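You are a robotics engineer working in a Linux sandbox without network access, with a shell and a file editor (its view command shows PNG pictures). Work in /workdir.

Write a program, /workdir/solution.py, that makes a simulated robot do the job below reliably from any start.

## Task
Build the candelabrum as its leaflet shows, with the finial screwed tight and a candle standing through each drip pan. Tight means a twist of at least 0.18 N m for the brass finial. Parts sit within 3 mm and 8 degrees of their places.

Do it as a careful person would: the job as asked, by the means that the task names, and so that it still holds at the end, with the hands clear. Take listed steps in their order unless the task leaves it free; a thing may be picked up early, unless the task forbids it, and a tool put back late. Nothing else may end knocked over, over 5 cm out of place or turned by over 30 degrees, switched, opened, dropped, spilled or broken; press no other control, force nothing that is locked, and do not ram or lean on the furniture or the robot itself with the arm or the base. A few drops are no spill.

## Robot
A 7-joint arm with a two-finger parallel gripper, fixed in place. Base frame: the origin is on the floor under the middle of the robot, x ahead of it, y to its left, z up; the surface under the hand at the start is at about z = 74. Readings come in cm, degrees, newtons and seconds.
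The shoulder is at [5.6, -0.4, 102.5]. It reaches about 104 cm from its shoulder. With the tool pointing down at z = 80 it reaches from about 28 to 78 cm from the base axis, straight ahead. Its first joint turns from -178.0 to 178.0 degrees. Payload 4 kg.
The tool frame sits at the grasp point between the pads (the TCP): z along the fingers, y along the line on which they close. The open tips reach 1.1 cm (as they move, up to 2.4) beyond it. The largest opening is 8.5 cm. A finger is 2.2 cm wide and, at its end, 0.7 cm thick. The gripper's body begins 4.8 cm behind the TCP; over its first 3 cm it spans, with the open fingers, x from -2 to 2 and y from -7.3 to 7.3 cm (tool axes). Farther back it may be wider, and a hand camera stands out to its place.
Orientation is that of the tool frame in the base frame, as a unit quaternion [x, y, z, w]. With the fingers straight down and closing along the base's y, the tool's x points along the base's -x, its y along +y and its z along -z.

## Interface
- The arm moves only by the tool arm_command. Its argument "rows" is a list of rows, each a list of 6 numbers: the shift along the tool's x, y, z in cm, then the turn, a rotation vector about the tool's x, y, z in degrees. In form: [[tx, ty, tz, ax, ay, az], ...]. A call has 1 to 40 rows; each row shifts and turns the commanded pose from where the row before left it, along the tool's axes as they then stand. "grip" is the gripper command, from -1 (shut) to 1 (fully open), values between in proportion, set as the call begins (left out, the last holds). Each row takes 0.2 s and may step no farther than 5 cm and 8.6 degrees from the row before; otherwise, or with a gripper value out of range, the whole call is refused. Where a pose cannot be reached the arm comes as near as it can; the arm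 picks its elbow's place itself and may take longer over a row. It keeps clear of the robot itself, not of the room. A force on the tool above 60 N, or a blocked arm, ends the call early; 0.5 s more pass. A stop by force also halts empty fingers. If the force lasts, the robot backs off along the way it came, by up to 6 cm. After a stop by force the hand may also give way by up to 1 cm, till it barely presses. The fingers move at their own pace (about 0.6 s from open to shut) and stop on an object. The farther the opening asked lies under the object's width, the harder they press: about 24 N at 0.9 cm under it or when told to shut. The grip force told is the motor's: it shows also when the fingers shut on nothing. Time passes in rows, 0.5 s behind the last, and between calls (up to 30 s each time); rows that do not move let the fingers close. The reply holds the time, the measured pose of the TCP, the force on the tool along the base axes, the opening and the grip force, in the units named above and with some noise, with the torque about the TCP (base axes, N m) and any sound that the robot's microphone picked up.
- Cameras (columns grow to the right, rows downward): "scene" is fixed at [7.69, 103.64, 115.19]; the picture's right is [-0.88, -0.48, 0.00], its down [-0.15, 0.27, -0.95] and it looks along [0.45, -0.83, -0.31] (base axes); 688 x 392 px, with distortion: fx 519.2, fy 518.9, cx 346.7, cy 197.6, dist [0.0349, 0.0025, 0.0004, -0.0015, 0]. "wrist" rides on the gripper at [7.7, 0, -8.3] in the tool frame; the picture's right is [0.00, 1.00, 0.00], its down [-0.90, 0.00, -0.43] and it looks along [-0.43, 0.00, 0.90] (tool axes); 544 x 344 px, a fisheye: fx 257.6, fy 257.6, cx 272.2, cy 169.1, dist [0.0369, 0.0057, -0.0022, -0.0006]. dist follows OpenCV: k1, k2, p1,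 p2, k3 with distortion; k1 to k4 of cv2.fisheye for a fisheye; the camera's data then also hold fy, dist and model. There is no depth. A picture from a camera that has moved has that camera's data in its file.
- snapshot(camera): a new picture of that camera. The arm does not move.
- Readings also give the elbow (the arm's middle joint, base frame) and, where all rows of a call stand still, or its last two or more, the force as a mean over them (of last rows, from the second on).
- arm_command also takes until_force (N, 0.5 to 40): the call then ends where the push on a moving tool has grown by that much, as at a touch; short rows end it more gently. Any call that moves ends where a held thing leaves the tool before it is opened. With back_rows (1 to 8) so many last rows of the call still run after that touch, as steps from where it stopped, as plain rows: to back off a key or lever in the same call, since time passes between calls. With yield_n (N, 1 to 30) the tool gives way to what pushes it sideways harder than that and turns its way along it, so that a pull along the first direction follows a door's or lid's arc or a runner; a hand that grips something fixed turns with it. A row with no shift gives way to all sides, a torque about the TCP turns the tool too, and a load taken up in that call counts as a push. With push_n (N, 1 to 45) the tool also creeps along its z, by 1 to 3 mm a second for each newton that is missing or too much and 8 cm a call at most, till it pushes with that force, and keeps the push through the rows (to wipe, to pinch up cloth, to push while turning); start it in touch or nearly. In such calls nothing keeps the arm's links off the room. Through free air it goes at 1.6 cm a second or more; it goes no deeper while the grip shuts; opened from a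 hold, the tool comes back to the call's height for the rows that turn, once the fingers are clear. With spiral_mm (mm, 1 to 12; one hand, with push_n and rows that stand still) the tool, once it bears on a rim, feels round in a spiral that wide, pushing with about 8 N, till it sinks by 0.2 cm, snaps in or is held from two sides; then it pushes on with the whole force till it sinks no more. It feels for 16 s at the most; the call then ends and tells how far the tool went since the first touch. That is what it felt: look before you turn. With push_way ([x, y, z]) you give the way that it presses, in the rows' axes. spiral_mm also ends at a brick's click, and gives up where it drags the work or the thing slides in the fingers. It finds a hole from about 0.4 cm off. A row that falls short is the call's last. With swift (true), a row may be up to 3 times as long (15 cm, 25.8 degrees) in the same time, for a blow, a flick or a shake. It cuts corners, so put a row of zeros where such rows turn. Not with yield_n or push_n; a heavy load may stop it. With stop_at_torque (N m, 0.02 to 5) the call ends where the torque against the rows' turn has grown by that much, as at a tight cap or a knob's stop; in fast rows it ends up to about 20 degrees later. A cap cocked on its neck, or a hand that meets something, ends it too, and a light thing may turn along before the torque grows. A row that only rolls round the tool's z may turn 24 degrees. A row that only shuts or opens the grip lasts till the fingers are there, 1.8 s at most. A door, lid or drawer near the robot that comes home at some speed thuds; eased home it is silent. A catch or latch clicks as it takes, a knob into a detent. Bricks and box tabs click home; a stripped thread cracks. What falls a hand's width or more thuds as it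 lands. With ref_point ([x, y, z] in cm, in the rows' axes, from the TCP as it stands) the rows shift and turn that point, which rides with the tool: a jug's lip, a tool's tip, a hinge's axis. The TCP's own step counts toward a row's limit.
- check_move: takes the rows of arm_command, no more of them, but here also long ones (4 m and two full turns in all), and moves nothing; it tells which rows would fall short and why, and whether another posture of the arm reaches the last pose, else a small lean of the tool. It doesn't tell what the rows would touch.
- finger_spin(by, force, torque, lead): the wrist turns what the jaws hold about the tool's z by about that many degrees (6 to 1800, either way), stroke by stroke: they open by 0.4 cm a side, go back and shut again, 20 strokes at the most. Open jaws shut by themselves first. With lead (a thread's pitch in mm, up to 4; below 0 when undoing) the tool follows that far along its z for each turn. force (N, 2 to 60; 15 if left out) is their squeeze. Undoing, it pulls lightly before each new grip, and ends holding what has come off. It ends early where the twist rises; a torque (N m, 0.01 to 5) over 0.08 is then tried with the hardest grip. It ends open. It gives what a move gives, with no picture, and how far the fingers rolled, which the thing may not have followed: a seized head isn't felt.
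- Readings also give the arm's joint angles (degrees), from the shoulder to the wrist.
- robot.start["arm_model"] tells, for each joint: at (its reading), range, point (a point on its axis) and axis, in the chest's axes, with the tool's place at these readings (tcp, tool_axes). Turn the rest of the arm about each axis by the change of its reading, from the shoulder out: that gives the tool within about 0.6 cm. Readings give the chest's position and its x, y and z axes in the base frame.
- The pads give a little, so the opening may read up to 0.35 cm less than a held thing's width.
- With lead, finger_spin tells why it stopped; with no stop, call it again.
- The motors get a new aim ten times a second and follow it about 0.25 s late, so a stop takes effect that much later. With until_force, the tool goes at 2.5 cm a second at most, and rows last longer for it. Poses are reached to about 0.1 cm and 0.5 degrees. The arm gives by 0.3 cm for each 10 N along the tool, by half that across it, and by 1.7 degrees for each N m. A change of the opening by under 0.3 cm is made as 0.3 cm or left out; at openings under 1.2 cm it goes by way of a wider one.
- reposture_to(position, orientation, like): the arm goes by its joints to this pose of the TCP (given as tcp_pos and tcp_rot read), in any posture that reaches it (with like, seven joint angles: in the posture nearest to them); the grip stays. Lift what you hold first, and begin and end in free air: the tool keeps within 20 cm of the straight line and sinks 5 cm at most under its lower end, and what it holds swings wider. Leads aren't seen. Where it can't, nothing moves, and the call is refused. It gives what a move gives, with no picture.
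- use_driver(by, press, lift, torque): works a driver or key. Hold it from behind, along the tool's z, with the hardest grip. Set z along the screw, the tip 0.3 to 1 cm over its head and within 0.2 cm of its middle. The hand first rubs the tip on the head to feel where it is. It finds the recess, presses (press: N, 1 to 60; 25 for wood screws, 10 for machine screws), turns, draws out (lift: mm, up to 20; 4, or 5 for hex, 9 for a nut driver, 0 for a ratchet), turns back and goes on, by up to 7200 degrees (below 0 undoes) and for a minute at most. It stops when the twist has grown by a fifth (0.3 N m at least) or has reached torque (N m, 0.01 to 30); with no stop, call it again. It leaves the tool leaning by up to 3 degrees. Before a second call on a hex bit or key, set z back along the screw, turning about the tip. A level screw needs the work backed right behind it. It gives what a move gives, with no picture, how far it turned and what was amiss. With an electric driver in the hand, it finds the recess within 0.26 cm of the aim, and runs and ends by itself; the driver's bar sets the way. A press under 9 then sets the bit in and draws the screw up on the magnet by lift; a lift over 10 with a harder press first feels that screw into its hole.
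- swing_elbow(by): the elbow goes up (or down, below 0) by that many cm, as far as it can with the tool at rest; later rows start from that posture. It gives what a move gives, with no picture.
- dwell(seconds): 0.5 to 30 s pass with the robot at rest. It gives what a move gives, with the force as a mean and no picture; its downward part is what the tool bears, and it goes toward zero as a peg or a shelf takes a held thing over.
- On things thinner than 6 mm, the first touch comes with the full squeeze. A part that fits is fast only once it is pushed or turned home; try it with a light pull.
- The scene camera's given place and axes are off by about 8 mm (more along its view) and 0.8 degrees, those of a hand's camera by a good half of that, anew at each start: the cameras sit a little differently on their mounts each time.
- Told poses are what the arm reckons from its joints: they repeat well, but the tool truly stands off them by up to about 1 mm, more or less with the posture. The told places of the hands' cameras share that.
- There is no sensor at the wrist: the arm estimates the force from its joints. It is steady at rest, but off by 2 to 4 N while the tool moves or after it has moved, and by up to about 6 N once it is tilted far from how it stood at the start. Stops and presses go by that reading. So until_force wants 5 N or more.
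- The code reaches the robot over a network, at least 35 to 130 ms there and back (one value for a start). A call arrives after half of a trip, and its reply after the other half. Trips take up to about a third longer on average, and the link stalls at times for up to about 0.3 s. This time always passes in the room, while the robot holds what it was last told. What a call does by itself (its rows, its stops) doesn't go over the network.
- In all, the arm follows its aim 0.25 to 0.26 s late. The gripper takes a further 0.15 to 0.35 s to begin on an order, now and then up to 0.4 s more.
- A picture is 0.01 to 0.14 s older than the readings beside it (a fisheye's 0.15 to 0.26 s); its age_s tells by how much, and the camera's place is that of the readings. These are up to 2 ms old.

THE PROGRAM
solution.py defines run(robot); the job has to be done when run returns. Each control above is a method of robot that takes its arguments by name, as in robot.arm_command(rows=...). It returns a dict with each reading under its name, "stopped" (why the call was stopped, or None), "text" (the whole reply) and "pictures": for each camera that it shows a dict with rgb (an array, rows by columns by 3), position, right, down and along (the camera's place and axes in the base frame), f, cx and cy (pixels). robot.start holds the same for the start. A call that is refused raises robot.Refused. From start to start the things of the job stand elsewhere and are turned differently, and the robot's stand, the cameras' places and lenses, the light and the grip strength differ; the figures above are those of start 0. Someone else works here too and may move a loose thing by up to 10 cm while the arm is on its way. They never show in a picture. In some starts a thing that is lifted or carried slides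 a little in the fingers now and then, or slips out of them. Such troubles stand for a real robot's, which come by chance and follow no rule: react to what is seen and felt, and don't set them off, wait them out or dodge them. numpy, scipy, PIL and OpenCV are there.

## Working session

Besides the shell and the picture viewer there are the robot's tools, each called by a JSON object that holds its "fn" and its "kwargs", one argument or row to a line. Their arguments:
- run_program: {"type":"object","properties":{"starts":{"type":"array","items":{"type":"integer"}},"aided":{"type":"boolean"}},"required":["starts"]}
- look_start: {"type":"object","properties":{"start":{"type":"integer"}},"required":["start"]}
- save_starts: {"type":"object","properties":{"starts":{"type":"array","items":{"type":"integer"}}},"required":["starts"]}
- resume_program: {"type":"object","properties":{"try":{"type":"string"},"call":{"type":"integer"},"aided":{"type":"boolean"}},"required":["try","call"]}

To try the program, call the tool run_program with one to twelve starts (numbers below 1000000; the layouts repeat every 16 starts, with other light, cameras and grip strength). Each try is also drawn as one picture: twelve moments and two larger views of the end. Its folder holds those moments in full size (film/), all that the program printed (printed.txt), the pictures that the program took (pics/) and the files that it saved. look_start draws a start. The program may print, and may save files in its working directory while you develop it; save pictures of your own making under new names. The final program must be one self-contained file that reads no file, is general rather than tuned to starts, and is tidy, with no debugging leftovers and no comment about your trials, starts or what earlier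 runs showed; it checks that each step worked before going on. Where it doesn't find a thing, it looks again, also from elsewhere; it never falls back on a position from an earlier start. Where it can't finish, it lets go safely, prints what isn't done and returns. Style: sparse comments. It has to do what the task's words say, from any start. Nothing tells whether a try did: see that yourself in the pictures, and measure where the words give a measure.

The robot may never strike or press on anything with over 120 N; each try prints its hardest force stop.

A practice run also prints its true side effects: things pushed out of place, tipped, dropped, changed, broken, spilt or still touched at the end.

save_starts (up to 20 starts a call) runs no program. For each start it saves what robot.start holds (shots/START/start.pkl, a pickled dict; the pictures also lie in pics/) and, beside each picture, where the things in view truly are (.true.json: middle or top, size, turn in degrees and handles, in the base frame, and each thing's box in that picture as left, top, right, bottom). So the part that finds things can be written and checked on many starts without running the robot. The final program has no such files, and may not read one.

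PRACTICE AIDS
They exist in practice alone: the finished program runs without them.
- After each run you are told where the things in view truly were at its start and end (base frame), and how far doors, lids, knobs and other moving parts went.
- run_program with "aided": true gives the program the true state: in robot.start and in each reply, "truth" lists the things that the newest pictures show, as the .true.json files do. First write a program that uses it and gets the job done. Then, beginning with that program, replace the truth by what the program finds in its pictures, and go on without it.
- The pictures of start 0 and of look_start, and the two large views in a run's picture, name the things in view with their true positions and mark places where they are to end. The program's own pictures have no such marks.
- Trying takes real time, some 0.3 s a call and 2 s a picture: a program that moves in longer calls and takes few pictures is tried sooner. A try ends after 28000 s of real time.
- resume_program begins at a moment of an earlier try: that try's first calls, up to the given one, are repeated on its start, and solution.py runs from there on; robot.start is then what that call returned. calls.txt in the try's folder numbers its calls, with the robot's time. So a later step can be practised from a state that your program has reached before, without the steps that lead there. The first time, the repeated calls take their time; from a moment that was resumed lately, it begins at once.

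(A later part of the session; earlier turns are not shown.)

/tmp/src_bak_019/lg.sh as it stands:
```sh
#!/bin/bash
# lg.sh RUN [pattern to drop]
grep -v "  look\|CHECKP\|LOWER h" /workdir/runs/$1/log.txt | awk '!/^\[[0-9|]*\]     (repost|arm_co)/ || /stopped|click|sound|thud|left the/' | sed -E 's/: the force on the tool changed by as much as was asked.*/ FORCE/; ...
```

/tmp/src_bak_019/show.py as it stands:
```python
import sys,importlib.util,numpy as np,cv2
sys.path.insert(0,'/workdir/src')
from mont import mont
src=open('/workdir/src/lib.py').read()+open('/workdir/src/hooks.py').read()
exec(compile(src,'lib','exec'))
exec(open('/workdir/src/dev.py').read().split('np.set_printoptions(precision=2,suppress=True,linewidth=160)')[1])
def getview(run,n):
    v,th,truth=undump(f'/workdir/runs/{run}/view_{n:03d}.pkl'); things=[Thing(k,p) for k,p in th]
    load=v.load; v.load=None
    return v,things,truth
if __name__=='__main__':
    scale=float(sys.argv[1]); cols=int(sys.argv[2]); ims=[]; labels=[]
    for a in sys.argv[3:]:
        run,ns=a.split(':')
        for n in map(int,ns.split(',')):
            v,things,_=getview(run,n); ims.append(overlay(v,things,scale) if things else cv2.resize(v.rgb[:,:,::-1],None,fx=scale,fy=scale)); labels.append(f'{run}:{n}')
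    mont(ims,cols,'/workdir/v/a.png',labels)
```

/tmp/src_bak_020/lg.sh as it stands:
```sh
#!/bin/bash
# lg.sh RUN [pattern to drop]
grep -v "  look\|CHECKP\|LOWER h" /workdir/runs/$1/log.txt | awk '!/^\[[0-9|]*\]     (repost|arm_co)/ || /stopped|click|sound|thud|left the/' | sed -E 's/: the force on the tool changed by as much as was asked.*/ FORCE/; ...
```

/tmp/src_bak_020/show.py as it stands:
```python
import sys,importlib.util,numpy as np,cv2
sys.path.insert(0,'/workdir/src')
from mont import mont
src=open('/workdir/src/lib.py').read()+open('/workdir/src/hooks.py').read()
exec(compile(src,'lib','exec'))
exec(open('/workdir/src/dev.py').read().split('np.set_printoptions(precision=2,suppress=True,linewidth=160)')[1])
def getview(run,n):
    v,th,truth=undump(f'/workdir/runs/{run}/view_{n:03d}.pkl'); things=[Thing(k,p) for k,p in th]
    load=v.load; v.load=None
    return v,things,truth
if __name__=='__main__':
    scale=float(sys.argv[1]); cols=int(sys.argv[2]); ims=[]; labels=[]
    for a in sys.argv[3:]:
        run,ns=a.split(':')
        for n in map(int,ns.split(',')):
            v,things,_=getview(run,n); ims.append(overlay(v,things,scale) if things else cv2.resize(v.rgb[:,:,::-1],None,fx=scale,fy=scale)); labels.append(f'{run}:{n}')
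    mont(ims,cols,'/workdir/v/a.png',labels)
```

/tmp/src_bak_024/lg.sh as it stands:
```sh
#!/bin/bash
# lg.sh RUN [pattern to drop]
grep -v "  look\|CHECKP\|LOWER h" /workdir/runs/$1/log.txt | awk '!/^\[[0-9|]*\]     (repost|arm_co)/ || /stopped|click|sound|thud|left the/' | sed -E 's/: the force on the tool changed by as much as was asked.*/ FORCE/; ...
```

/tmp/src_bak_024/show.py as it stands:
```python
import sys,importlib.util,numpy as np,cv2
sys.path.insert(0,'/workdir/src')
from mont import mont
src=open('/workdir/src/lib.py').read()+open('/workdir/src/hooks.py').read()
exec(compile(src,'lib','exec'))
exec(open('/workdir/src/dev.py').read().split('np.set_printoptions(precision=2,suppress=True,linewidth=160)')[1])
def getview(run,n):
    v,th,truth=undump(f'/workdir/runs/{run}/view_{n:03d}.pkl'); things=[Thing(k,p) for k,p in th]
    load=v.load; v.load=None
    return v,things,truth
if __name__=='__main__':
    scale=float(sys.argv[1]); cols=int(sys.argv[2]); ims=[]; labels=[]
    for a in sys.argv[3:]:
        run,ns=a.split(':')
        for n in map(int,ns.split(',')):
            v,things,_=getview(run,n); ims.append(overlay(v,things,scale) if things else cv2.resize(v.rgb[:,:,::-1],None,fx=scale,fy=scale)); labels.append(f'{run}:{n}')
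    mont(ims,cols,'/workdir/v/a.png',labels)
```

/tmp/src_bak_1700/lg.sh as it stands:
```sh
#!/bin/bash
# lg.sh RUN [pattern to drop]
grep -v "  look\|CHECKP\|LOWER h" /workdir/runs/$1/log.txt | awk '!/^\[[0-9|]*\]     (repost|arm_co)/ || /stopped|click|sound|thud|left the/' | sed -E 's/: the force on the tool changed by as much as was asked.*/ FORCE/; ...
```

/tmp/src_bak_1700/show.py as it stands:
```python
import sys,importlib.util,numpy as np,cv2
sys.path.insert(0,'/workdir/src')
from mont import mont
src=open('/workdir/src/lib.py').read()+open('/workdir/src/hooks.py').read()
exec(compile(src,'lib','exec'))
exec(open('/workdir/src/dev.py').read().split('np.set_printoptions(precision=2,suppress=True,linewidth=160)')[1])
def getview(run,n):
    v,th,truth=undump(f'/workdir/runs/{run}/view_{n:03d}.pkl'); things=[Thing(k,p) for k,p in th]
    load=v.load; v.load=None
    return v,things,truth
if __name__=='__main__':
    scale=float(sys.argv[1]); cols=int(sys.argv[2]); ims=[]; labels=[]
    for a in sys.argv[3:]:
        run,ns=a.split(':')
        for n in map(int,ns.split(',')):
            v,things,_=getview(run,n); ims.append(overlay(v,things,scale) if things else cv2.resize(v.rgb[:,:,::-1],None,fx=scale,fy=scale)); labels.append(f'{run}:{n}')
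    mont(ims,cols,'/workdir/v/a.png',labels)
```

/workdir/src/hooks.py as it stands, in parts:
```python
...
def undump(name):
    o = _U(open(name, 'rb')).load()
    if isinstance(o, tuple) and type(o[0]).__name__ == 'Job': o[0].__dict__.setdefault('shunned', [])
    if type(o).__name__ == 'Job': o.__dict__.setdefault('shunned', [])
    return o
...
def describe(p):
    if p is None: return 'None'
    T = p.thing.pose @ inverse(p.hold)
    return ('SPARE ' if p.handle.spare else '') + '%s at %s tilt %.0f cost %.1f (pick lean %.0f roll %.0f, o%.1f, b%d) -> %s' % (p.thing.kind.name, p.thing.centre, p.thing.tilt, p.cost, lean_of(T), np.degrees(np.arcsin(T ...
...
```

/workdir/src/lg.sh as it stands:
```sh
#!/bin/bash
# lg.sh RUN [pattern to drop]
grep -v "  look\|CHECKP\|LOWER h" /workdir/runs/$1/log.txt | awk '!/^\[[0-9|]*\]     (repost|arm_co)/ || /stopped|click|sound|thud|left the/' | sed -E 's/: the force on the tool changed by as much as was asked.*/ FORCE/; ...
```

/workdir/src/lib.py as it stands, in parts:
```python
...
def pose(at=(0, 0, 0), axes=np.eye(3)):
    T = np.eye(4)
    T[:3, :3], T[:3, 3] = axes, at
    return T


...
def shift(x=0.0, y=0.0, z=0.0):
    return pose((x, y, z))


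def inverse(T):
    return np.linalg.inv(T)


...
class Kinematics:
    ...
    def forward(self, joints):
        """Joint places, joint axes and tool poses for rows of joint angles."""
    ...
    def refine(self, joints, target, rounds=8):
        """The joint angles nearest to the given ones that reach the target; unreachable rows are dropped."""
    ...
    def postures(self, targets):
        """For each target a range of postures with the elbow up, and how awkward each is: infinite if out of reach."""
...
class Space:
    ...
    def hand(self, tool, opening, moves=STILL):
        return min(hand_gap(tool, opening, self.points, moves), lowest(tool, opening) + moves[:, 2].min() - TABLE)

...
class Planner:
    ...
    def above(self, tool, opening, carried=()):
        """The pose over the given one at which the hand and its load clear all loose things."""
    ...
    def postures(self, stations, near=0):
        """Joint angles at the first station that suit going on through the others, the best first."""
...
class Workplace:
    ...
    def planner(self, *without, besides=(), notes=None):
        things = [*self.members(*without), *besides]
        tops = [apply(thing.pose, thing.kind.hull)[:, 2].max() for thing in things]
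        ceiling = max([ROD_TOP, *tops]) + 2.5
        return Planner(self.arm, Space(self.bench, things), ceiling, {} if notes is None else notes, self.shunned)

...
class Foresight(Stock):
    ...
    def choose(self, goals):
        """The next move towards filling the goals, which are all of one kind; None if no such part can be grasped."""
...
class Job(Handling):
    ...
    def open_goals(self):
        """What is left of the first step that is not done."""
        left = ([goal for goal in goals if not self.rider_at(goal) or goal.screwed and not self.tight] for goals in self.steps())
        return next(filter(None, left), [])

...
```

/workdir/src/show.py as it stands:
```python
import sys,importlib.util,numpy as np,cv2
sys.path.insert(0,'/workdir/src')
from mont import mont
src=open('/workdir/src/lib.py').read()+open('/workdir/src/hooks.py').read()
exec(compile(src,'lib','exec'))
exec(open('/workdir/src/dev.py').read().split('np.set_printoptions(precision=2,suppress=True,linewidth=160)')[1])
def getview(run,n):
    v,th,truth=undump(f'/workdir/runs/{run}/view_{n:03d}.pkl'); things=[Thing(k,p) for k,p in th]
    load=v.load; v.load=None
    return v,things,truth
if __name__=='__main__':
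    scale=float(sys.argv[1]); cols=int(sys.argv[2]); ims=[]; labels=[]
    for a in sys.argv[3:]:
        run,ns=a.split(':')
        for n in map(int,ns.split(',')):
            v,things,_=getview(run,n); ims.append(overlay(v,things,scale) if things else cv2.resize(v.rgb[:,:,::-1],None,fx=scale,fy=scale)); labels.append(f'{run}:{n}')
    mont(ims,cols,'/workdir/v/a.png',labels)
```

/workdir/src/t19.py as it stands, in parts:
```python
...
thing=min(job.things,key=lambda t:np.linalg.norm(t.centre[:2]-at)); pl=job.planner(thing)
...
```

```bash
cd /workdir/src; W=200 ./lg.sh 025_start55 | awk -F'[][|]' '$2>=165 && $2<=380' | grep -v "thing \|STOCK" | head -70
```

```text
[167|53] arm_co {'rows': 23, 'until_force': 7} t305 [41.84 49.79 91.48] F [-0.1 -1.7 1.1] M [ 0.06 -0.05 0.18] o 2.87 g 37.7 stopped in row 22 FORCE
[167|53] LOWERED h -0.09
[169|53] held q 0.79 d [-0. 0.04 -0.01] [-0.03 0.19 0.1 ] tilt 0.5 
[173|53] seen arm -0.02 (q 0.76 off [-0.04 0.01 -0.02] tilt 2.6) (q 0.29 off [0.01 0.05 0.65] tilt 2.3)
[173|53] SEATED arm
[173|58] PLAN arm at [31.96 39.29 75.52] tilt 85 cost 4.0 (pick lean 25 roll 0, o1.6, b5) -> GOAL
[185|58] TROUBLE there is no clear way to a pose []
[185|63] PLAN arm at [36.1 55.11 75.5 ] tilt 85 cost 4.9 (pick lean 25 roll -0, o1.6, b11) -> GOAL
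[202|65] PICKED moved [ 0. -0.02 0.01] open 2.87
[202|65] PUT arm [50.37 41.19 88.19] lean -60
[208|65] held q 0.79 d [0. 0.03 0.01] [-0.59 -0.18 -0.16] tilt 0.2 
[208|65] sight base [48.96 42.56 73.99] yaw 45.6 q 0.66 goal [50.35 41.25 88.19]
[211|67] held q 0.77 d [0. 0.02 0.01] [-0.61 -0.16 -0.17] tilt 0.0 
[211|67] sight base [48.99 42.64 73.98] yaw 45.3 q 0.68 goal [50.35 41.34 88.18]
[216|67] arm_co {'rows': 24, 'until_force': 7} t393 [55.41 34.47 91.42] F [ 2.7 -3.3 0.9] M [-0.03 0.1 0.27] o 2.87 g 37.7 stopped in row 19 FORCE
[216|67] LOWERED h -0.03
[218|69] held q 0.73 d [-0. 0.03 0.01] [-0.53 -0.24 -0.1 ] tilt 0.1 
[222|69] seen arm -0.06 (q 0.74 off [ 0.03 -0.05 -0.06] tilt 2.0) (q 0.20 off [ 0.05 -0.05 0.72] tilt 2.0)
[222|69] SEATED arm
[222|71] PLAN arm at [31.96 39.29 75.52] tilt 85 cost 4.0 (pick lean 25 roll 0, o1.6, b5) -> GOAL
[237|72] TROUBLE there is no clear way to a pose []
[237|75] PLAN arm at [18.48 63.83 79.84] tilt 1 cost 2.6 (pick lean -31 roll 1, o1.6, b5) -> GOAL
[253|76] PICKED moved [-0.01 -0.01 -0.1 ] open 2.80
[253|76] PUT arm [50.33 44.1 88.18] lean -30
[260|77] held q 0.76 d [-0.01 0.02 -0.01] [-0.29 0.29 -0.27] tilt 0.5 
[260|78] sight base [49. 42.51 74. ] yaw 45.7 q 0.80 goal [50.34 43.96 88.19]
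[263|79] held q 0.75 d [-0.01 0.02 -0.01] [-0.28 0.22 -0.28] tilt 0.1 
[263|80] sight base [49. 42.49 73.98] yaw 45.7 q 0.74 goal [50.33 43.95 88.17]
[269|80] arm_co {'rows': 22, 'until_force': 7} t507 [56.28 49.41 91.43] F [0.6 0. 0.3] M [0.03 0.13 0.05] o 2.8 g 37.4 stopped in row 21 FORCE
[269|80] LOWERED h 0.01
[271|81] held q 0.76 d [-0.01 0.02 -0.01] [-0.02 0.12 -0. ] tilt 0.6 
[275|82] seen arm -0.06 (q 0.76 off [ 0. 0.02 -0.06] tilt 2.1) (q 0.18 off [0.02 0.04 0.78] tilt 1.8)
[275|82] SEATED arm
[275|83] PLAN arm at [31.96 39.29 75.52] tilt 85 cost 4.0 (pick lean 25 roll 0, o1.6, b5) -> GOAL
[292|84] TROUBLE there is no clear way to a pose []
[292|86] PLAN arm at [31.96 39.29 75.52] tilt 85 cost 6.3 (pick lean -25 roll -0, o1.6, b5) -> GOAL
[308|87] TROUBLE there is no clear way to a pose []
[308|87] SURVEY -5
[339|93] PLAN arm at [31.96 39.29 75.52] tilt 85 cost 9.0 (pick lean 25 roll 0, o1.6, b5) -> GOAL
[347|93] TROUBLE there is no clear way to a pose []
[347|103] PLAN SPARE arm at [31.96 39.29 75.52] tilt 85 cost 3.4 (pick lean -2 roll -0, o1.6, b5) -> park [28.32 40.85 74.61] tilt 85
[364|104] PICKED moved [ 0.05 0.04 -0.02] open 1.05
[364|104] PUT arm [28.32 40.85 74.61] lean -1
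[369|107] held q 0.33 d [ 0.01 -0.04 0. ] [ 0.92 -0.1 -0.14] tilt 84.5 
[369|107] sight base [49.03 42.55 73.99] yaw 45.7 q 0.70 goal [28.32 40.85 74.61]
[372|110] held q 0.37 SLID d [ 0.06 -0.02 -0.14] [ 1.99 -4.65 0.03] tilt 86.4 
[372|110] sight base [49.03 42.55 73.99] yaw 45.7 q 0.70 goal [28.32 40.85 74.61]
[376|110] arm_co {'rows': 36, 'until_force': 7} t724 [24.8 37.68 76.96] F [-0.5 0. 1.6] M [-0.09 -0.1 0.02] o 1.05 g 37.6 stopped in row 9 FORCE
[376|110] LOWERED h 0.08
[380|112] PLAN arm at [20.06 38.42 75.5 ] tilt 85 cost 2.2 (pick lean -45 roll 0, o1.6, b5) -> GOAL
```

```bash
cd /workdir/src; awk -F'[][|]' '$2>=172 && $2<=190 || $2>=338 && $2<=350' ../runs/025_start55/log.txt | grep -v "thing " | cut -c1-260; grep -c REFUSED ../runs/02[015]_*/log.txt | tr '\n' ' '
```

```text
[173|53]   look 34
[173|53]   seen arm -0.02 (q 0.76 off [-0.04  0.01 -0.02] tilt 2.6) (q 0.29 off [0.01 0.05 0.65] tilt 2.3)
[173|53] SEATED arm
[173|53] CHECKPOINT 173
[173|58] PLAN arm at [31.96 39.29 75.52] tilt 85 cost 4.0 (pick lean 25 roll 0, o1.6, b5) -> GOAL
[174|58]     arm_co {'rows': 1} t316 [41.87 49.8  98.28] F [ 1.  -0.1 -2.2] M [-0.01  0.14 -0.07] o 4.13 g 0.0   
[175|58]     repost {} t319 [36.68 43.11 98.48] F [-1.6 -0.2 -2. ] M [-0.03 -0.08  0.01] o 4.13 g 0.2   [ 67.  28.  24.  83. -19.  66.  30.]
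[176|58]     repost {} t321 [33.63 40.24 98.74] F [-0.5  0.4 -0.7] M [ 0.02 -0.17  0.12] o 4.13 g 0.1   [ 76.  20.  36.  99. -28.  55.  49.]
[177|58]     repost {} t322 [32.52 38.44 98.74] F [-0.2  0.8 -0.2] M [-0.1  -0.05 -0.04] o 4.13 g 0.0   [ 79.  16.  41. 107. -33.  50.  59.]
[178|58]     repost {} t323 [32.01 37.42 98.68] F [ 1.8 -0.1 -0.9] M [-0.05  0.26  0.09] o 4.13 g 0.1   [ 81.  14.  43. 111. -35.  47.  64.]
[179|58]     repost {} t324 [31.59 36.39 97.55] F [ 0.5 -0.2 -0.7] M [-0.05  0.05  0.06] o 4.13 g 0.1   [ 90.  17.  56. 113. -41.  50.  71.]
[180|58]     repost {} t326 [31.52 36.15 97.56] F [ 0.2 -0.4 -1.1] M [ 0.05 -0.01  0.06] o 4.13 g 0.1   [ 94.  17.  63. 114. -45.  51.  76.]
[181|58]     repost {} t327 [31.55 36.16 97.78] F [-0.7 -0.4 -1.4] M [ 0.14 -0.07 -0.03] o 4.13 g 0.0   [100.  21.  74. 115. -51.  55.  82.]
[182|58]     repost {} t332 [31.55 36.2  99.51] F [ 0.4 -1.  -0.1] M [0.07 0.07 0.15] o 4.13 g 0.1   [121.   6.  63. 124.  16.  22.  15.]
[183|58]     repost {} t336 [31.87 36.56 99.2 ] F [ 1.4 -0.5 -1. ] M [ 0.08 -0.03  0.12] o 4.13 g 0.0   [102.   3.  56. 137.  76. -12. -45.]
[184|58]     repost {} t339 [ 31.13  41.11 101.32] F [ 1.4 -0.9 -2.2] M [0.13 0.07 0.27] o 4.13 g 0.1   [ 93.   7.  52. 126. 108. -28. -77.]
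[185|58]     repost {} t340 [ 30.96  40.84 100.94] F [ 0.6 -0.7 -1.1] M [0.05 0.03 0.08] o 4.13 g 0.2   [ 89.   8.  50. 123. 117. -32. -85.]
[185|58] TROUBLE there is no clear way to a pose []
[185|58] STOCK lacking []
[185|58] CHECKPOINT 185
[185|63] PLAN arm at [36.1  55.11 75.5 ] tilt 85 cost 4.9 (pick lean 25 roll -0, o1.6, b11) -> GOAL
[186|63]     repost {} t346 [ 31.56  42.98 101.56] F [ 0.7 -0.9 -1.1] M [ 0.08 -0.05 -0.01] o 4.13 g 0.1   [ 90.   9.  48. 122. 112. -27. -85.]
[187|63]     repost {} t347 [ 32.12  44.75 102.04] F [ 0.4  0.  -1.1] M [-0.04 -0.05 -0.08] o 4.13 g 0.0   [ 90.  10.  42. 122. 106. -21. -84.]
[188|63]     repost {} t350 [ 31.68  49.01 100.23] F [ 1.5 -0.5 -0.5] M [0.05 0.07 0.13] o 4.13 g 0.1   [ 81.  16.   8. 116.  73.  20. -82.]
[189|63]     repost {} t353 [30.94 53.28 98.46] F [ 0.9 -0.3  0.7] M [0.08 0.16 0.04] o 4.13 g 0.1   [ 60.  33. -26.  81.  42.  61. -80.]
[190|63]     arm_co {'rows': 2, 'grip': 0.054117647058823604} t355 [30.91 53.28 98.45] F [ 1.  -0.2  0.2] M [0.04 0.18 0.03] o 4.51 g 0.1  mean force: [0.88, -0.09, 0.32] 
[339|87]   look 56
[339|91] STOCK lacking []
[339|91] CHECKPOINT 339
[339|93] PLAN arm at [31.96 39.29 75.52] tilt 85 cost 9.0 (pick lean 25 roll 0, o1.6, b5) -> GOAL
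[340|93]     repost {} t642 [ 26.31  47.9  100.47] F [0.5 0.5 0.3] M [-0.21  0.05  0.11] o 4.03 g 0.1   [ 83.  16.  24. 102. -19.  41.  35.]
[341|93]     repost {} t644 [29.42 41.62 99.02] F [-0.2  1.5 -0.7] M [-0.15  0.03  0.01] o 4.03 g 0.1   [ 83.  14.  35. 108. -28.  43.  52.]
[342|93]     repost {} t646 [30.34 38.02 97.14] F [-0.4  0.9 -0.9] M [-0.17  0.03 -0.04] o 4.03 g 0.1   [ 95.  19.  60. 112. -41.  50.  69.]
[343|93]     repost {} t647 [30.82 36.97 97.43] F [ 0.5 -1.  -1.2] M [ 0.12  0.01 -0.04] o 4.03 g 0.0   [100.  21.  70. 114. -48.  54.  77.]
[344|93]     repost {} t652 [31.03 36.79 99.48] F [ 0.8 -0.2  0.1] M [-0.05  0.16  0.09] o 4.03 g 0.1   [120.   6.  61. 125.  18.  21.  12.]
[345|93]     repost {} t655 [31.49 36.71 99.09] F [ 1.4  0.6 -0.7] M [-0.25  0.13  0.06] o 4.03 g 0.1   [100.   3.  53. 137.  76. -12. -45.]
[346|93]     repost {} t658 [ 30.79  41.32 101.07] F [ 1.  -0.4 -0.4] M [-0.01  0.05  0.03] o 4.03 g 0.1   [ 94.   8.  53. 126. 107. -29. -76.]
[347|93]     repost {} t659 [ 30.57  41.05 100.63] F [ 1.9  0.8 -0.4] M [-0.2   0.13  0.15] o 4.03 g 0.0   [ 91.   9.  51. 123. 116. -32. -85.]
[347|93] TROUBLE there is no clear way to a pose []
[347|93] STOCK lacking []
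[347|93] CHECKPOINT 347
[347|103] PLAN SPARE arm at [31.96 39.29 75.52] tilt 85 cost 3.4 (pick lean -2 roll -0, o1.6, b5) -> park [28.32 40.85 74.61] tilt 85
[348|103]     repost {} t674 [29.86 41.69 99.93] F [ 0.4  0.7 -0.1] M [-0.25  0.02 -0.06] o 4.03 g 0.1   [ 93.   6.  33. 130.  84.   1. -15.]
[349|103]     repost {} t676 [ 32.41  43.02 101.25] F [ 0.9  0.4 -0.8] M [-0.08 -0.04 -0.05] o 4.03 g 0.2   [ 88.   9.  20. 122.  63.  19.  25.]
[350|103]     repost {} t678 [ 31.59  42.83 100.59] F [ 1.3  1.4 -1.2] M [-0.24  0.01 -0.19] o 4.03 g 0.0   [ 86.  11.  14. 118.  52.  28.  45.]
../runs/020_start17/log.txt:0 ../runs/020_start18/log.txt:3 ../runs/020_start19/log.txt:0 ../runs/020_start20/log.txt:0 ../runs/020_start21/log.txt:0 ../runs/020_start24/log.txt:0 ../runs/020_start41/log.txt:0 ../runs/020_start44/log.txt:2 ../runs/021_start23/log.txt:3 ../runs/021_start30/log.txt:2 ../runs/021_start32/log.txt:6 ../runs/021_start38/log.txt:1 ../runs/021_start42/log.txt:0 ../runs/021_start43/log.txt:1 ../runs/021_start45/log.txt:4 ../runs/021_start47/log.txt:2 ../runs/025_start48/log.txt:0 ../runs/025_start49/log.txt:0 ../runs/025_start50/log.txt:6 ../runs/025_start51/log.txt:0 ../runs/025_start52/log.txt:4 ../runs/025_start53/log.txt:1 ../runs/025_start54/log.txt:3 ../runs/025_start55/log.txt:105 
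```

```bash
cd /workdir/src; grep -h REFUSED ../runs/02[015]_*/log.txt | sed -E 's/^\[[0-9|]*\] //; s/[0-9.]+/N/g' | sort | uniq -c | sort -rn | cut -c1-400 | head; grep -n REFUSED ../runs/025_start55/log.txt | head -30 | cut -c1-220; grep -n "" ../runs/025_start55/log.txt | sed -n '/^[0-9]*:\[174|/,/^[0-9]*:\[185|63/p' | wc -l
```

```text
    143 REFUSED reposture_to it found no way there; nothing moved
3:[0|1] REFUSED reposture_to it found no way there; nothing moved
4:[0|1] REFUSED reposture_to it found no way there; nothing moved
6:[1|1] REFUSED reposture_to it found no way there; nothing moved
8:[2|1] REFUSED reposture_to it found no way there; nothing moved
196:[175|58] REFUSED reposture_to it found no way there; nothing moved
198:[176|58] REFUSED reposture_to it found no way there; nothing moved
200:[177|58] REFUSED reposture_to it found no way there; nothing moved
202:[178|58] REFUSED reposture_to it found no way there; nothing moved
203:[178|58] REFUSED reposture_to it found no way there; nothing moved
205:[179|58] REFUSED reposture_to it found no way there; nothing moved
207:[180|58] REFUSED reposture_to it found no way there; nothing moved
209:[181|58] REFUSED reposture_to it found no way there; nothing moved
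212:[183|58] REFUSED reposture_to it found no way there; nothing moved
214:[184|58] REFUSED reposture_to it found no way there; nothing moved
215:[184|58] REFUSED reposture_to it found no way there; nothing moved
217:[185|58] REFUSED reposture_to it found no way there; nothing moved
218:[185|58] REFUSED reposture_to it found no way there; nothing moved
219:[185|58] REFUSED reposture_to it found no way there; nothing moved
220:[185|58] REFUSED reposture_to it found no way there; nothing moved
221:[185|58] REFUSED reposture_to it found no way there; nothing moved
226:[185|63] REFUSED reposture_to it found no way there; nothing moved
227:[185|63] REFUSED reposture_to it found no way there; nothing moved
228:[185|63] REFUSED reposture_to it found no way there; nothing moved
231:[187|63] REFUSED reposture_to it found no way there; nothing moved
232:[187|63] REFUSED reposture_to it found no way there; nothing moved
233:[187|63] REFUSED reposture_to it found no way there; nothing moved
234:[187|63] REFUSED reposture_to it found no way there; nothing moved
235:[187|63] REFUSED reposture_to it found no way there; nothing moved
236:[187|63] REFUSED reposture_to it found no way there; nothing moved
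282:[225|72] REFUSED reposture_to it found no way there; nothing moved
32
```

```bash
cd /workdir/src; cat > /tmp/t22.py <<'E'
import sys; sys.path.insert(0,'/workdir/src'); sys.argv=['x']
from show import *
job,_=undump('/workdir/runs/025_start55/state_173.pkl')
for v in job.bench.views: v.lens,v.wood=job.hand.lens,job.hand.wood
print(job.arm.limits.T, job.arm.shoulder, job.hand.joints)
plan=job.choose(job.open_goals()); print(describe(plan))
g=lambda b=0: plan.thing.pose@inverse(plan.hold)@shift(z=-b)
st=[job.planner().above(g(5),plan.opening),g(5),g()]
print(st[0])
pl=job.planner()
for p in itertools.islice(pl.postures(st,job.hand.joints),6):
    e=job.arm.refine([p],st[0]); print(p,e)
    print(job.arm.forward(e)[0][0][[1,3,5]])
E
python /tmp/t22.py
```

```text
[[-175. -126. -175.    2. -175. -117. -175.]
 [ 175.  126.  175.  145.  175.  117.  175.]] [  5.99   0.01 102.5 ] [54.2 46.3  0.4 51.4 -0.5 82.8 -9.2]
arm at [31.96 39.29 75.52] tilt 85 cost 4.0 (pick lean 25 roll 0, o1.6, b5) -> GOAL
[[ 0.1   0.99  0.06 31.58]
 [ 0.9  -0.12  0.42 36.35]
 [ 0.42  0.01 -0.91 98.42]
 [ 0.    0.    0.    1.  ]]
[ 88.49  15.07  53.96 113.86 -42.81  46.53  73.4 ] [[ 89.49  13.18  54.74 115.24 -41.14  45.97  72.73]]
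[[  6.53  -0.   102.5 ]
 [  6.89  10.1  143.35]
 [ 29.86  23.34 126.45]]
[101.34  24.66  76.84 113.86 -55.36  57.19  85.08] [[104.06  22.25  79.31 115.53 -53.15  56.38  84.59]]
[[  6.51   0.14 102.5 ]
 [  3.01  16.28 141.21]
 [ 29.86  23.34 126.45]]
[  88.49   15.07   53.96  113.86  137.19  -46.53 -106.6 ] [[  89.58   13.19   54.75  115.15  138.92  -46.   -107.42]]
[[  6.53   0.   102.5 ]
 [  6.88  10.11 143.35]
 [ 29.84  23.36 126.46]]
[101.34  24.66  76.84 113.86 124.64 -57.19 -94.92] [[104.11  22.28  79.32 115.43 126.87 -56.44 -95.53]]
[[  6.51   0.14 102.5 ]
 [  2.99  16.3  141.2 ]
 [ 29.85  23.36 126.46]]
```

```bash
cd /workdir/src; ls ../runs/025_start55/film | head -20; head -12 ../runs/025_start55/log.txt | cut -c1-200; grep -h -B1 -A2 REFUSED ../runs/025_start5[02]/log.txt | cut -c1-200 | head -50
```

```text
00_0s.png
01_37s.png
02_100s.png
03_175s.png
04_257s.png
05_358s.png
06_498s.png
07_687s.png
08_895s.png
09_1173s.png
10_1373s.png
11_1593s.png
[0|1] TROUBLE nothing has been seen yet []
[0|1] SURVEY 0
[0|1] REFUSED reposture_to it found no way there; nothing moved
[0|1] REFUSED reposture_to it found no way there; nothing moved
[1|1]     repost {} t2 [  4.04  45.05 101.22] F [ 0.3 -1.2 -1.9] M [0.19 0.08 0.14] o 8.5 g 0.0   [92. 20. -0. 88.  0. 70. 77.]
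[1|1] REFUSED reposture_to it found no way there; nothing moved
[2|1]     repost {} t2 [  3.81  44.66 101.58] F [-0.5  0.4 -1.1] M [-0.1  -0.05 -0.04] o 8.5 g 0.0   [91. 19. -2. 90.  1. 69. 71.]
[2|1] REFUSED reposture_to it found no way there; nothing moved
[3|1]     repost {} t6 [  2.61  42.29 103.73] F [ 0.4  1.6 -1.3] M [-0.21  0.    0.01] o 8.5 g 0.0   [ 61.  15. -41.  96.  10.  65.  27.]
[4|1]     repost {} t8 [  1.49  39.77 106.04] F [ 1.7  0.  -2. ] M [ 0.06  0.36 -0.02] o 8.5 g 0.0   [ 32.  12. -76. 102.  16.  61. -16.]
[6|1]   look 1
[7|1]     repost {} t14 [ 19.36  37.68 106.01] F [-0.2  0.3 -1. ] M [-0.07  0.02 -0.04] o 8.5 g 0.0   [ 62.   3.  -9. 103.   1.  59.  -0.]
[306|86]     repost {} t558 [ 51.36 -16.88  99.21] F [-1.7 -2.7 -2.5] M [ 0.37 -0.2   0.61] o 2.8 g 25.4   [-31.   8.  -3. 128. -77.  12.  -1.]
[306|86] REFUSED reposture_to it found no way there; nothing moved
[306|86] REFUSED reposture_to it found no way there; nothing moved
[307|86]     repost {} t560 [ 53.82 -20.27  99.56] F [-0.4 -1.5 -0.2] M [ 0.15 -0.16  0.07] o 2.8 g 24.3   [-19.  11.   2. 124. -83.  -3.  10.]
[308|86]     repost {} t561 [ 54.06 -22.39  98.97] F [-2.1 -1.9 -1.8] M [ 0.08 -0.29  0.38] o 2.8 g 25.0   [-15.  15.  -2. 121. -94. -21.  27.]
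--
[407|106]     arm_co {'rows': 8} t924 [ 41.02   5.01 100.76] F [-1.3 -1.3 -2.2] M [ 0.24 -0.18 -0.11] o 7.15 g 0.0   
[407|106] REFUSED reposture_to it found no way there; nothing moved
[408|106]     repost {} t925 [ 36.38   3.07 101.73] F [ 0.5 -1.6 -1.6] M [ 0.32  0.16 -0.09] o 7.15 g 0.1   [ -3.  -2.   2. 116. -12.  62. 106.]
[408|106] REFUSED reposture_to it found no way there; nothing moved
[409|106]     repost {} t926 [ 34.71   2.56 102.11] F [-0.3 -1.8 -2.7] M [ 0.52  0.03 -0.04] o 7.15 g 0.1   [-10.  -8.   2. 122. -18.  59. 108.]
[409|106] REFUSED reposture_to it found no way there; nothing moved
[410|106]     repost {} t927 [ 34.01   2.38 102.35] F [-0.4  1.  -3.2] M [ 0.08  0.03 -0.02] o 7.15 g 0.0   [-11. -10.   4. 124. -21.  58. 108.]
[410|106] REFUSED reposture_to it found no way there; nothing moved
[411|106]     repost {} t930 [ 33.47   2.23 102.53] F [-0.7  0.5 -1.4] M [0.1  0.04 0.03] o 7.15 g 0.1   [ 24. -17.  32. 127. -12.  53.  93.]
[413|106]   look 76
--
[876|366]     repost {} t1874 [ 37.56  12.07 106.11] F [-1.5  0.4 -0.2] M [ 0.2  -0.17 -0.11] o 3.33 g 0.1   [ 12.  -4.   7. 111. -20.  64.  66.]
[876|366] REFUSED reposture_to it found no way there; nothing moved
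[877|366]     repost {} t1877 [ 35.76  10.06 106.01] F [-1.9  0.7 -0.7] M [ 0.11 -0.22 -0.11] o 3.33 g 0.0   [ -3.  -7.   5. 118. -30.  65.  99.]
[877|366] REFUSED reposture_to it found no way there; nothing moved
[878|366]     repost {} t1878 [ 35.24   9.29 106.2 ] F [-1.6  0.  -1. ] M [ 0.21 -0.26 -0.16] o 3.33 g 0.0   [ -9.  -9.   5. 121. -34.  65. 115.]
[878|366] REFUSED reposture_to it found no way there; nothing moved
[879|366]     repost {} t1880 [ 35.11   8.97 106.33] F [-1.4  0.2 -0.5] M [ 0.11 -0.22 -0.1 ] o 3.33 g 0.1   [-13. -10.   4. 122. -37.  65. 123.]
[879|366] REFUSED reposture_to it found no way there; nothing moved
[880|366]     repost {} t1882 [ 34.96   8.63 106.52] F [-1.9 -0.6 -1.3] M [ 0.19 -0.34 -0.18] o 3.33 g 0.1   [ 29. -16.  38. 125. -29.  58. 118.]
[882|366]   look 180
```

View /workdir/runs/025_start55/film.png

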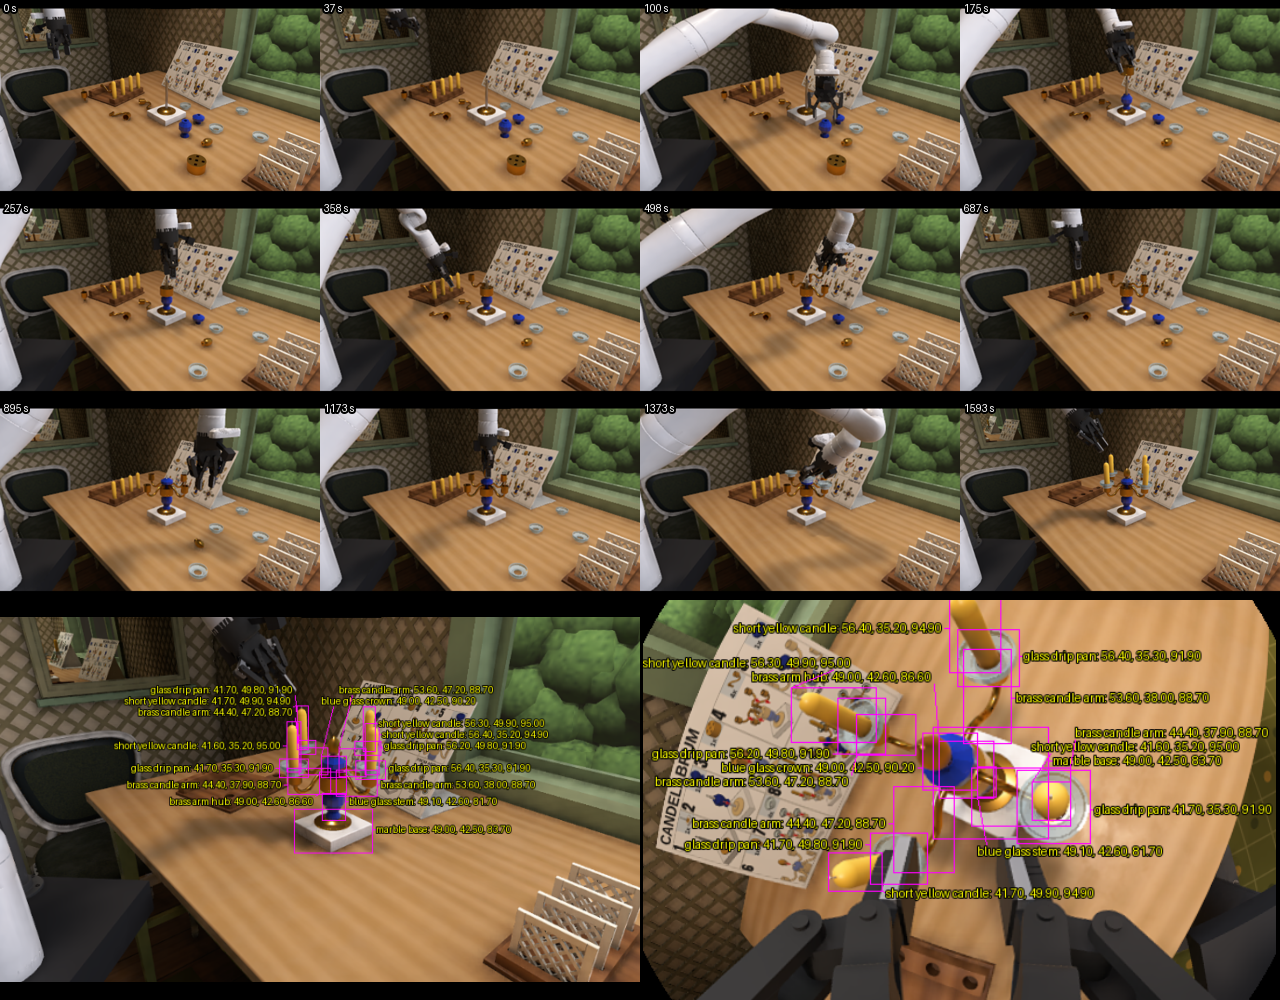

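```bash
cd /workdir/src; W=175 ./lg.sh 025_start53 | awk -F'[][|]' '$2>=30 && $2<=62 || $2>=150 && $2<=200' | grep -v "thing \|STOCK" | head -40; echo; W=175 ./lg.sh 025_start51 | awk -F'[][|]' '$2>=155 && $2<=260' | grep -v "thing \|STOCK" | head -60
```

```text
[61|7] TROUBLE the marble base was not found []
[61|7] SURVEY 0
[151|38] PICKED moved [ 0.01 -0. 0. ] open 5.75
[151|38] PUT hub [ 62.09 -20.73 85. ] lean 30
[155|39] held q 0.81 d [-0.03 0.08 -0.02] [-0.09 0.16 0.21] tilt 0.4 
[155|39] sight base [ 62.1 -20.8 74. ] yaw -14.9 q 0.81 goal [ 62.09 -20.8 85. ]
[160|39] arm_co {'rows': 37, 'until_force': 7} t304 [ 62.3 -20.25 93.84] F [ 1.4 2.1 -1.4] M [ 0.36 -0.15 -0.08] o 5.75 g 32.4 stopped in row 31 FORCE
[160|39] LOWERED h 6.01
[164|39] arm_co {'rows': 25, 'until_force': 7} t319 [ 62.26 -20.26 87.79] F [ 3. 3.4 -2.3] M [-0.11 0.21 -0.17] o 5.75 g 32.8 stopped in row 19 FORCE
[164|39] LOWERED h -0.04
[164|39] COAXED rock h -0.04
[166|41] held q 0.74 d [-0.05 0.07 -0.03] [-0.13 0.29 0.27] tilt 0.6 
[170|41] seen hub None (q 0.45 off [-0.05 0.05 -0.1 ] tilt 0.4) (q 0.18 off [-0.04 -0.03 0.64] tilt 0.4)
[170|41] NOT SEATED hub
[170|41] TROUBLE the hub does not sit right [array([ 62.1 , -20.83, 84.99])]
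[182|43] seen hub -0.20 (q 0.61 off [-0. -0. -0.2] tilt 0.3) (q 0.39 off [-0.07 0.01 0.24] tilt 0.2)
[182|43] SEATED hub
[182|55] PLAN SPARE arm at [ 54.2 -11.22 75.52] tilt 85 cost 3.7 (pick lean 2 roll -0, o1.6, b5) -> park [ 36.23 -34.75 74.61] tilt 85
[195|56] PICKED moved [ 0.06 -0.09 -0.06] open 1.05
[195|56] PUT arm [ 36.23 -34.75 74.61] lean 2
[200|57] held q 0.60 SLID d [ 0.25 -0.02 0.24] [ 2.62 7.44 -0.18] tilt 91.4 
[200|58] sight base [ 62.11 -20.82 73.99] yaw -15.2 q 0.54 goal [ 36.23 -34.75 74.61]

[161|54] PICKED moved [ 0.01 -0.03 0.06] open 2.80
[161|54] PUT arm [63.75 21.32 88.19] lean 0
[165|55] held q 0.75 d [-0.01 0.04 -0.03] [ 0.22 0.03 -0.24] tilt 0.5 
[165|56] sight base [63.84 23.3 73.99] yaw -2.3 q 0.87 goal [63.75 21.32 88.19]
[168|58] held q 0.77 d [-0.01 0.03 -0.03] [ 0.2 0.09 -0.3 ] tilt 0.2 
[168|58] sight base [63.84 23.29 73.99] yaw -2.4 q 0.87 goal [63.76 21.3 88.18]
[174|58] arm_co {'rows': 22, 'until_force': 7} t331 [63.36 13.15 91.53] F [-0.1 -1.6 -2.2] M [0.43 0. 0.03] o 2.8 g 34.0 stopped in row 20 FORCE
[174|58] LOWERED h -0.16
[176|59] held q 0.75 d [-0.02 0.06 -0.03] [ 0.09 -0.12 -0.19] tilt 0.4 
[180|60] seen arm None (q 0.21 off [ 0.03 -0.04 -0.05] tilt 2.1) (q 0.08 off [ 0. -0.04 0.69] tilt 2.0)
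[180|60] NOT SEATED arm
[180|60] TROUBLE the arm does not sit right [array([63.74, 21.36, 88.19])]
[193|61] seen arm None (q 0.03 off [ 0.03 -0.01 -0.08] tilt 2.3) (q 0.04 off [0.09 0. 0.87] tilt 1.5)
[193|61] NOT SEATED arm
[193|62] ASTRAY arm lacking 1
[193|62] seen arm None (q 0.02 off [-0. 0.07 0.03] tilt 2.0) (q 0.03 off [-0.02 0.03 0.69] tilt 1.9)
[193|62] NOT SEATED arm
[193|63] ASTRAY arm lacking 1
[193|64] seen arm None (q 0.03 off [-0.07 0.02 0.02] tilt 2.1) (q 0.04 off [-0.02 -0.02 0.68] tilt 2.0)
[193|64] NOT SEATED arm
[193|64] ASTRAY arm lacking 1
[193|65] seen arm -0.10 (q 0.73 off [ 0.09 -0.02 -0.1 ] tilt 2.5) (q 0.33 off [-0.04 0.03 0.54] tilt 1.8)
[193|65] SEATED arm
[193|66] PLAN arm at [37.22 49.43 78.75] tilt 5 cost 0.3 (pick lean 5 roll 4, o1.6, b5) -> GOAL
[207|67] PICKED moved [-0. -0. -0.] open 2.95
[207|67] PUT arm [61.9 23.38 88.18] lean -0
[211|70] held q 0.43 SLID d [0.26 0. 1.28] [-0.01 0.02 1.6 ] tilt 0.2 
[211|70] sight base [63.91 23.34 74. ] yaw -0.7 q 0.71 goal [61.96 23.32 88.19]
[214|73] held q 0.44 SLID d [0.19 0.02 1.36] [-0.01 -1.96 -1.33] tilt 2.0 
[214|73] sight base [63.91 23.35 74. ] yaw 0.3 q 0.73 goal [61.97 23.29 88.19]
[220|73] arm_co {'rows': 25, 'until_force': 7} t417 [53.7 22.95 93.18] F [-0.5 0.6 0.9] M [-0.02 0.22 0.04] o 2.88 g 33.4 stopped in row 17 FORCE
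[220|73] LOWERED h 0.03
[222|75] held q 0.53 SLID d [0.34 0.03 0.94] [ 0.06 -1.04 -1.5 ] tilt 1.2 
[227|77] held q 0.63 SLID d [0.2 0.02 1.18] [ 0.07 -0.84 -1.63] tilt 0.2 
[227|78] sight base [63.91 23.36 74. ] yaw 0.4 q 0.73 goal [61.98 23.3 88.19]
[233|78] arm_co {'rows': 29, 'until_force': 7} t437 [53.83 23.09 93.12] F [-2.7 0.1 3.6] M [ 0.04 -0.21 -0.06] o 3.12 g 33.9 stopped in row 23 FORCE
[233|78] LOWERED h 0.32
[234|78] COAXED rock h 0.52
[235|78] COAXED rock h 0.60
[237|81] held q 0.29 SLID d [0.59 0.01 0.32] [ 0.13 -6.14 -3.18] tilt 5.4 
[239|81] TROUBLE the arm does not go home [array([61.98, 23.3 , 88.19])]
[239|82] PUT arm [ 39.82 -18.82 76.28] lean -14
[243|85] held q 0.50 SLID d [0.47 0.03 0.82] [-0.03 -1. -4.53] tilt 14.9 
[243|85] sight base [63.91 23.36 74. ] yaw 0.4 q 0.73 goal [ 39.82 -18.82 76.28]
[246|86] held q 0.59 SLID d [0.47 0.01 0.85] [ 0.03 -0.72 -4.38] tilt 19.6 
[246|86] sight base [63.91 23.36 74. ] yaw 0.4 q 0.73 goal [ 39.82 -18.82 76.28]
[251|86] arm_co {'rows': 37, 'until_force': 7} t482 [ 40.82 -10.67 80.76] F [ 0.6 -1.1 -1.4] M [ 0.28 0.17 -0.04] o 2.88 g 33.5 stopped in row 9 FORCE
[251|86] LOWERED h 0.26
```

```bash
cd /workdir/src; W=175 ./lg.sh 025_start48 | awk -F'[][|]' '$2>=245 && $2<=345' | grep -v "thing \|STOCK" | head -50
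```

```text
[245|86] seen arm -0.04 (q 0.80 off [ 0.01 -0.02 -0.04] tilt 2.0) (q 0.16 off [ 0. -0.05 0.67] tilt 2.2)
[245|86] SEATED arm
[245|89] PLAN arm at [67.66 60.63 77.67] tilt 12 cost 7.7 (pick lean 40 roll 6, o1.6, b5) -> GOAL
[260|89] PICKED moved [-0.01 0.01 0.04] open 2.88
[260|89] PUT arm [57.55 16.51 88.19] lean 50
[264|90] held q 0.70 d [ 0. 0.05 -0.01] [-0.01 0.11 -0. ] tilt 0.3 
[264|91] sight base [55.51 16.55 74. ] yaw 1.0 q 0.64 goal [57.41 16.63 88.2 ]
[267|92] held q 0.71 d [ 0. 0.05 -0.02] [ 0.21 0.09 -0.17] tilt 0.2 
[267|92] sight base [55.5 16.67 74. ] yaw 1.8 q 0.62 goal [57.41 16.77 88.19]
[272|92] arm_co {'rows': 5, 'until_force': 9} t487 [64.93 17.39 93.24] F [ 0.2 1.6 -0.7] M [-0.12 -0.06 -0.16] o 2.88 g 44.5 stopped in row 5 FORCE
[273|92] arm_co {'rows': 6, 'until_force': 7} t489 [64.89 17.32 92.94] F [ 1.6 -0.1 1.5] M [-0.04 0.43 -0.04] o 2.88 g 44.8 stopped in row 6 FORCE
[273|92] LOWERED h 1.60
[274|93] COAXED rock h 1.36
[275|93] COAXED rock h 1.17
[277|94] held q 0.71 SLID d [ 0.05 0.03 -0.01] [ 2.28 -5.9 -1.63] tilt 6.0 
[282|95] held q 0.72 SLID d [ 0.05 0.04 -0.03] [ 2.75 -6.38 -1.98] tilt 0.2 
[282|95] sight base [55.52 16.69 74. ] yaw 1.6 q 0.66 goal [57.42 16.79 88.2 ]
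[287|95] arm_co {'rows': 5, 'until_force': 9} t521 [64.93 17.46 92.98] F [ 2.3 0.8 -0.9] M [-0.25 0. -0.37] o 2.88 g 44.1 stopped in row 5 FORCE
[288|95] arm_co {'rows': 5, 'until_force': 7} t522 [64.9 17.46 92.78] F [2.2 0.9 0.3] M [-0.29 0.11 -0.17] o 2.88 g 44.8 stopped in row 5 FORCE
[288|95] LOWERED h 1.47
[291|95] arm_co {'rows': 20, 'until_force': 7} t535 [64.74 17.45 91.38] F [1.5 0.8 1.1] M [-0.15 0.11 -0.18] o 2.79 g 44.8 stopped in row 13 FORCE
[291|95] LOWERED h 0.10
[291|95] COAXED rock h 0.10
[293|97] held q 0.57 SLID d [-0.07 0.03 0.12] [ 13.73 -23.39 -7.32] tilt 16.7 
[295|97] TROUBLE the arm does not go home [array([57.42, 16.79, 88.2 ])]
[295|98] PUT arm [56.83 -8.97 77.14] lean 57
[299|100] held q 0.69 SLID d [0.05 0.04 0.02] [ 12.52 -23.04 -6.75] tilt 16.2 
[299|100] sight base [55.52 16.69 74. ] yaw 1.6 q 0.66 goal [56.83 -8.97 77.14]
[302|102] held q 0.73 SLID d [0.05 0.04 0.01] [ 12.88 -23.3 -6.94] tilt 17.0 
[302|102] sight base [55.52 16.69 74. ] yaw 1.6 q 0.66 goal [56.83 -8.97 77.14]
[307|102] arm_co {'rows': 37, 'until_force': 7} t563 [ 58.96 -16.69 78.22] F [-0.5 -0.5 2.9] M [ 0.35 -0.36 0.12] o 2.79 g 45.3 stopped in row 13 FORCE
[307|102] LOWERED h -0.12
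[324|114] PLAN SPARE arm at [ 57.1 -18.24 75.35] tilt 84 cost 3.6 (pick lean -0 roll 0, o1.6, b5) -> park [ 62.09 -13.84 74.61] tilt 85
[338|115] PICKED moved [-0.01 -0.08 0.01] open 0.92
[338|115] PUT arm [ 62.09 -13.84 74.61] lean 1
[343|117] held q 0.44 d [ 0.07 -0.01 0.03] [ 1.72 -0.46 -0.19] tilt 86.1 
[343|117] sight base [55.52 16.69 74. ] yaw 1.6 q 0.66 goal [ 62.09 -13.84 74.61]
```

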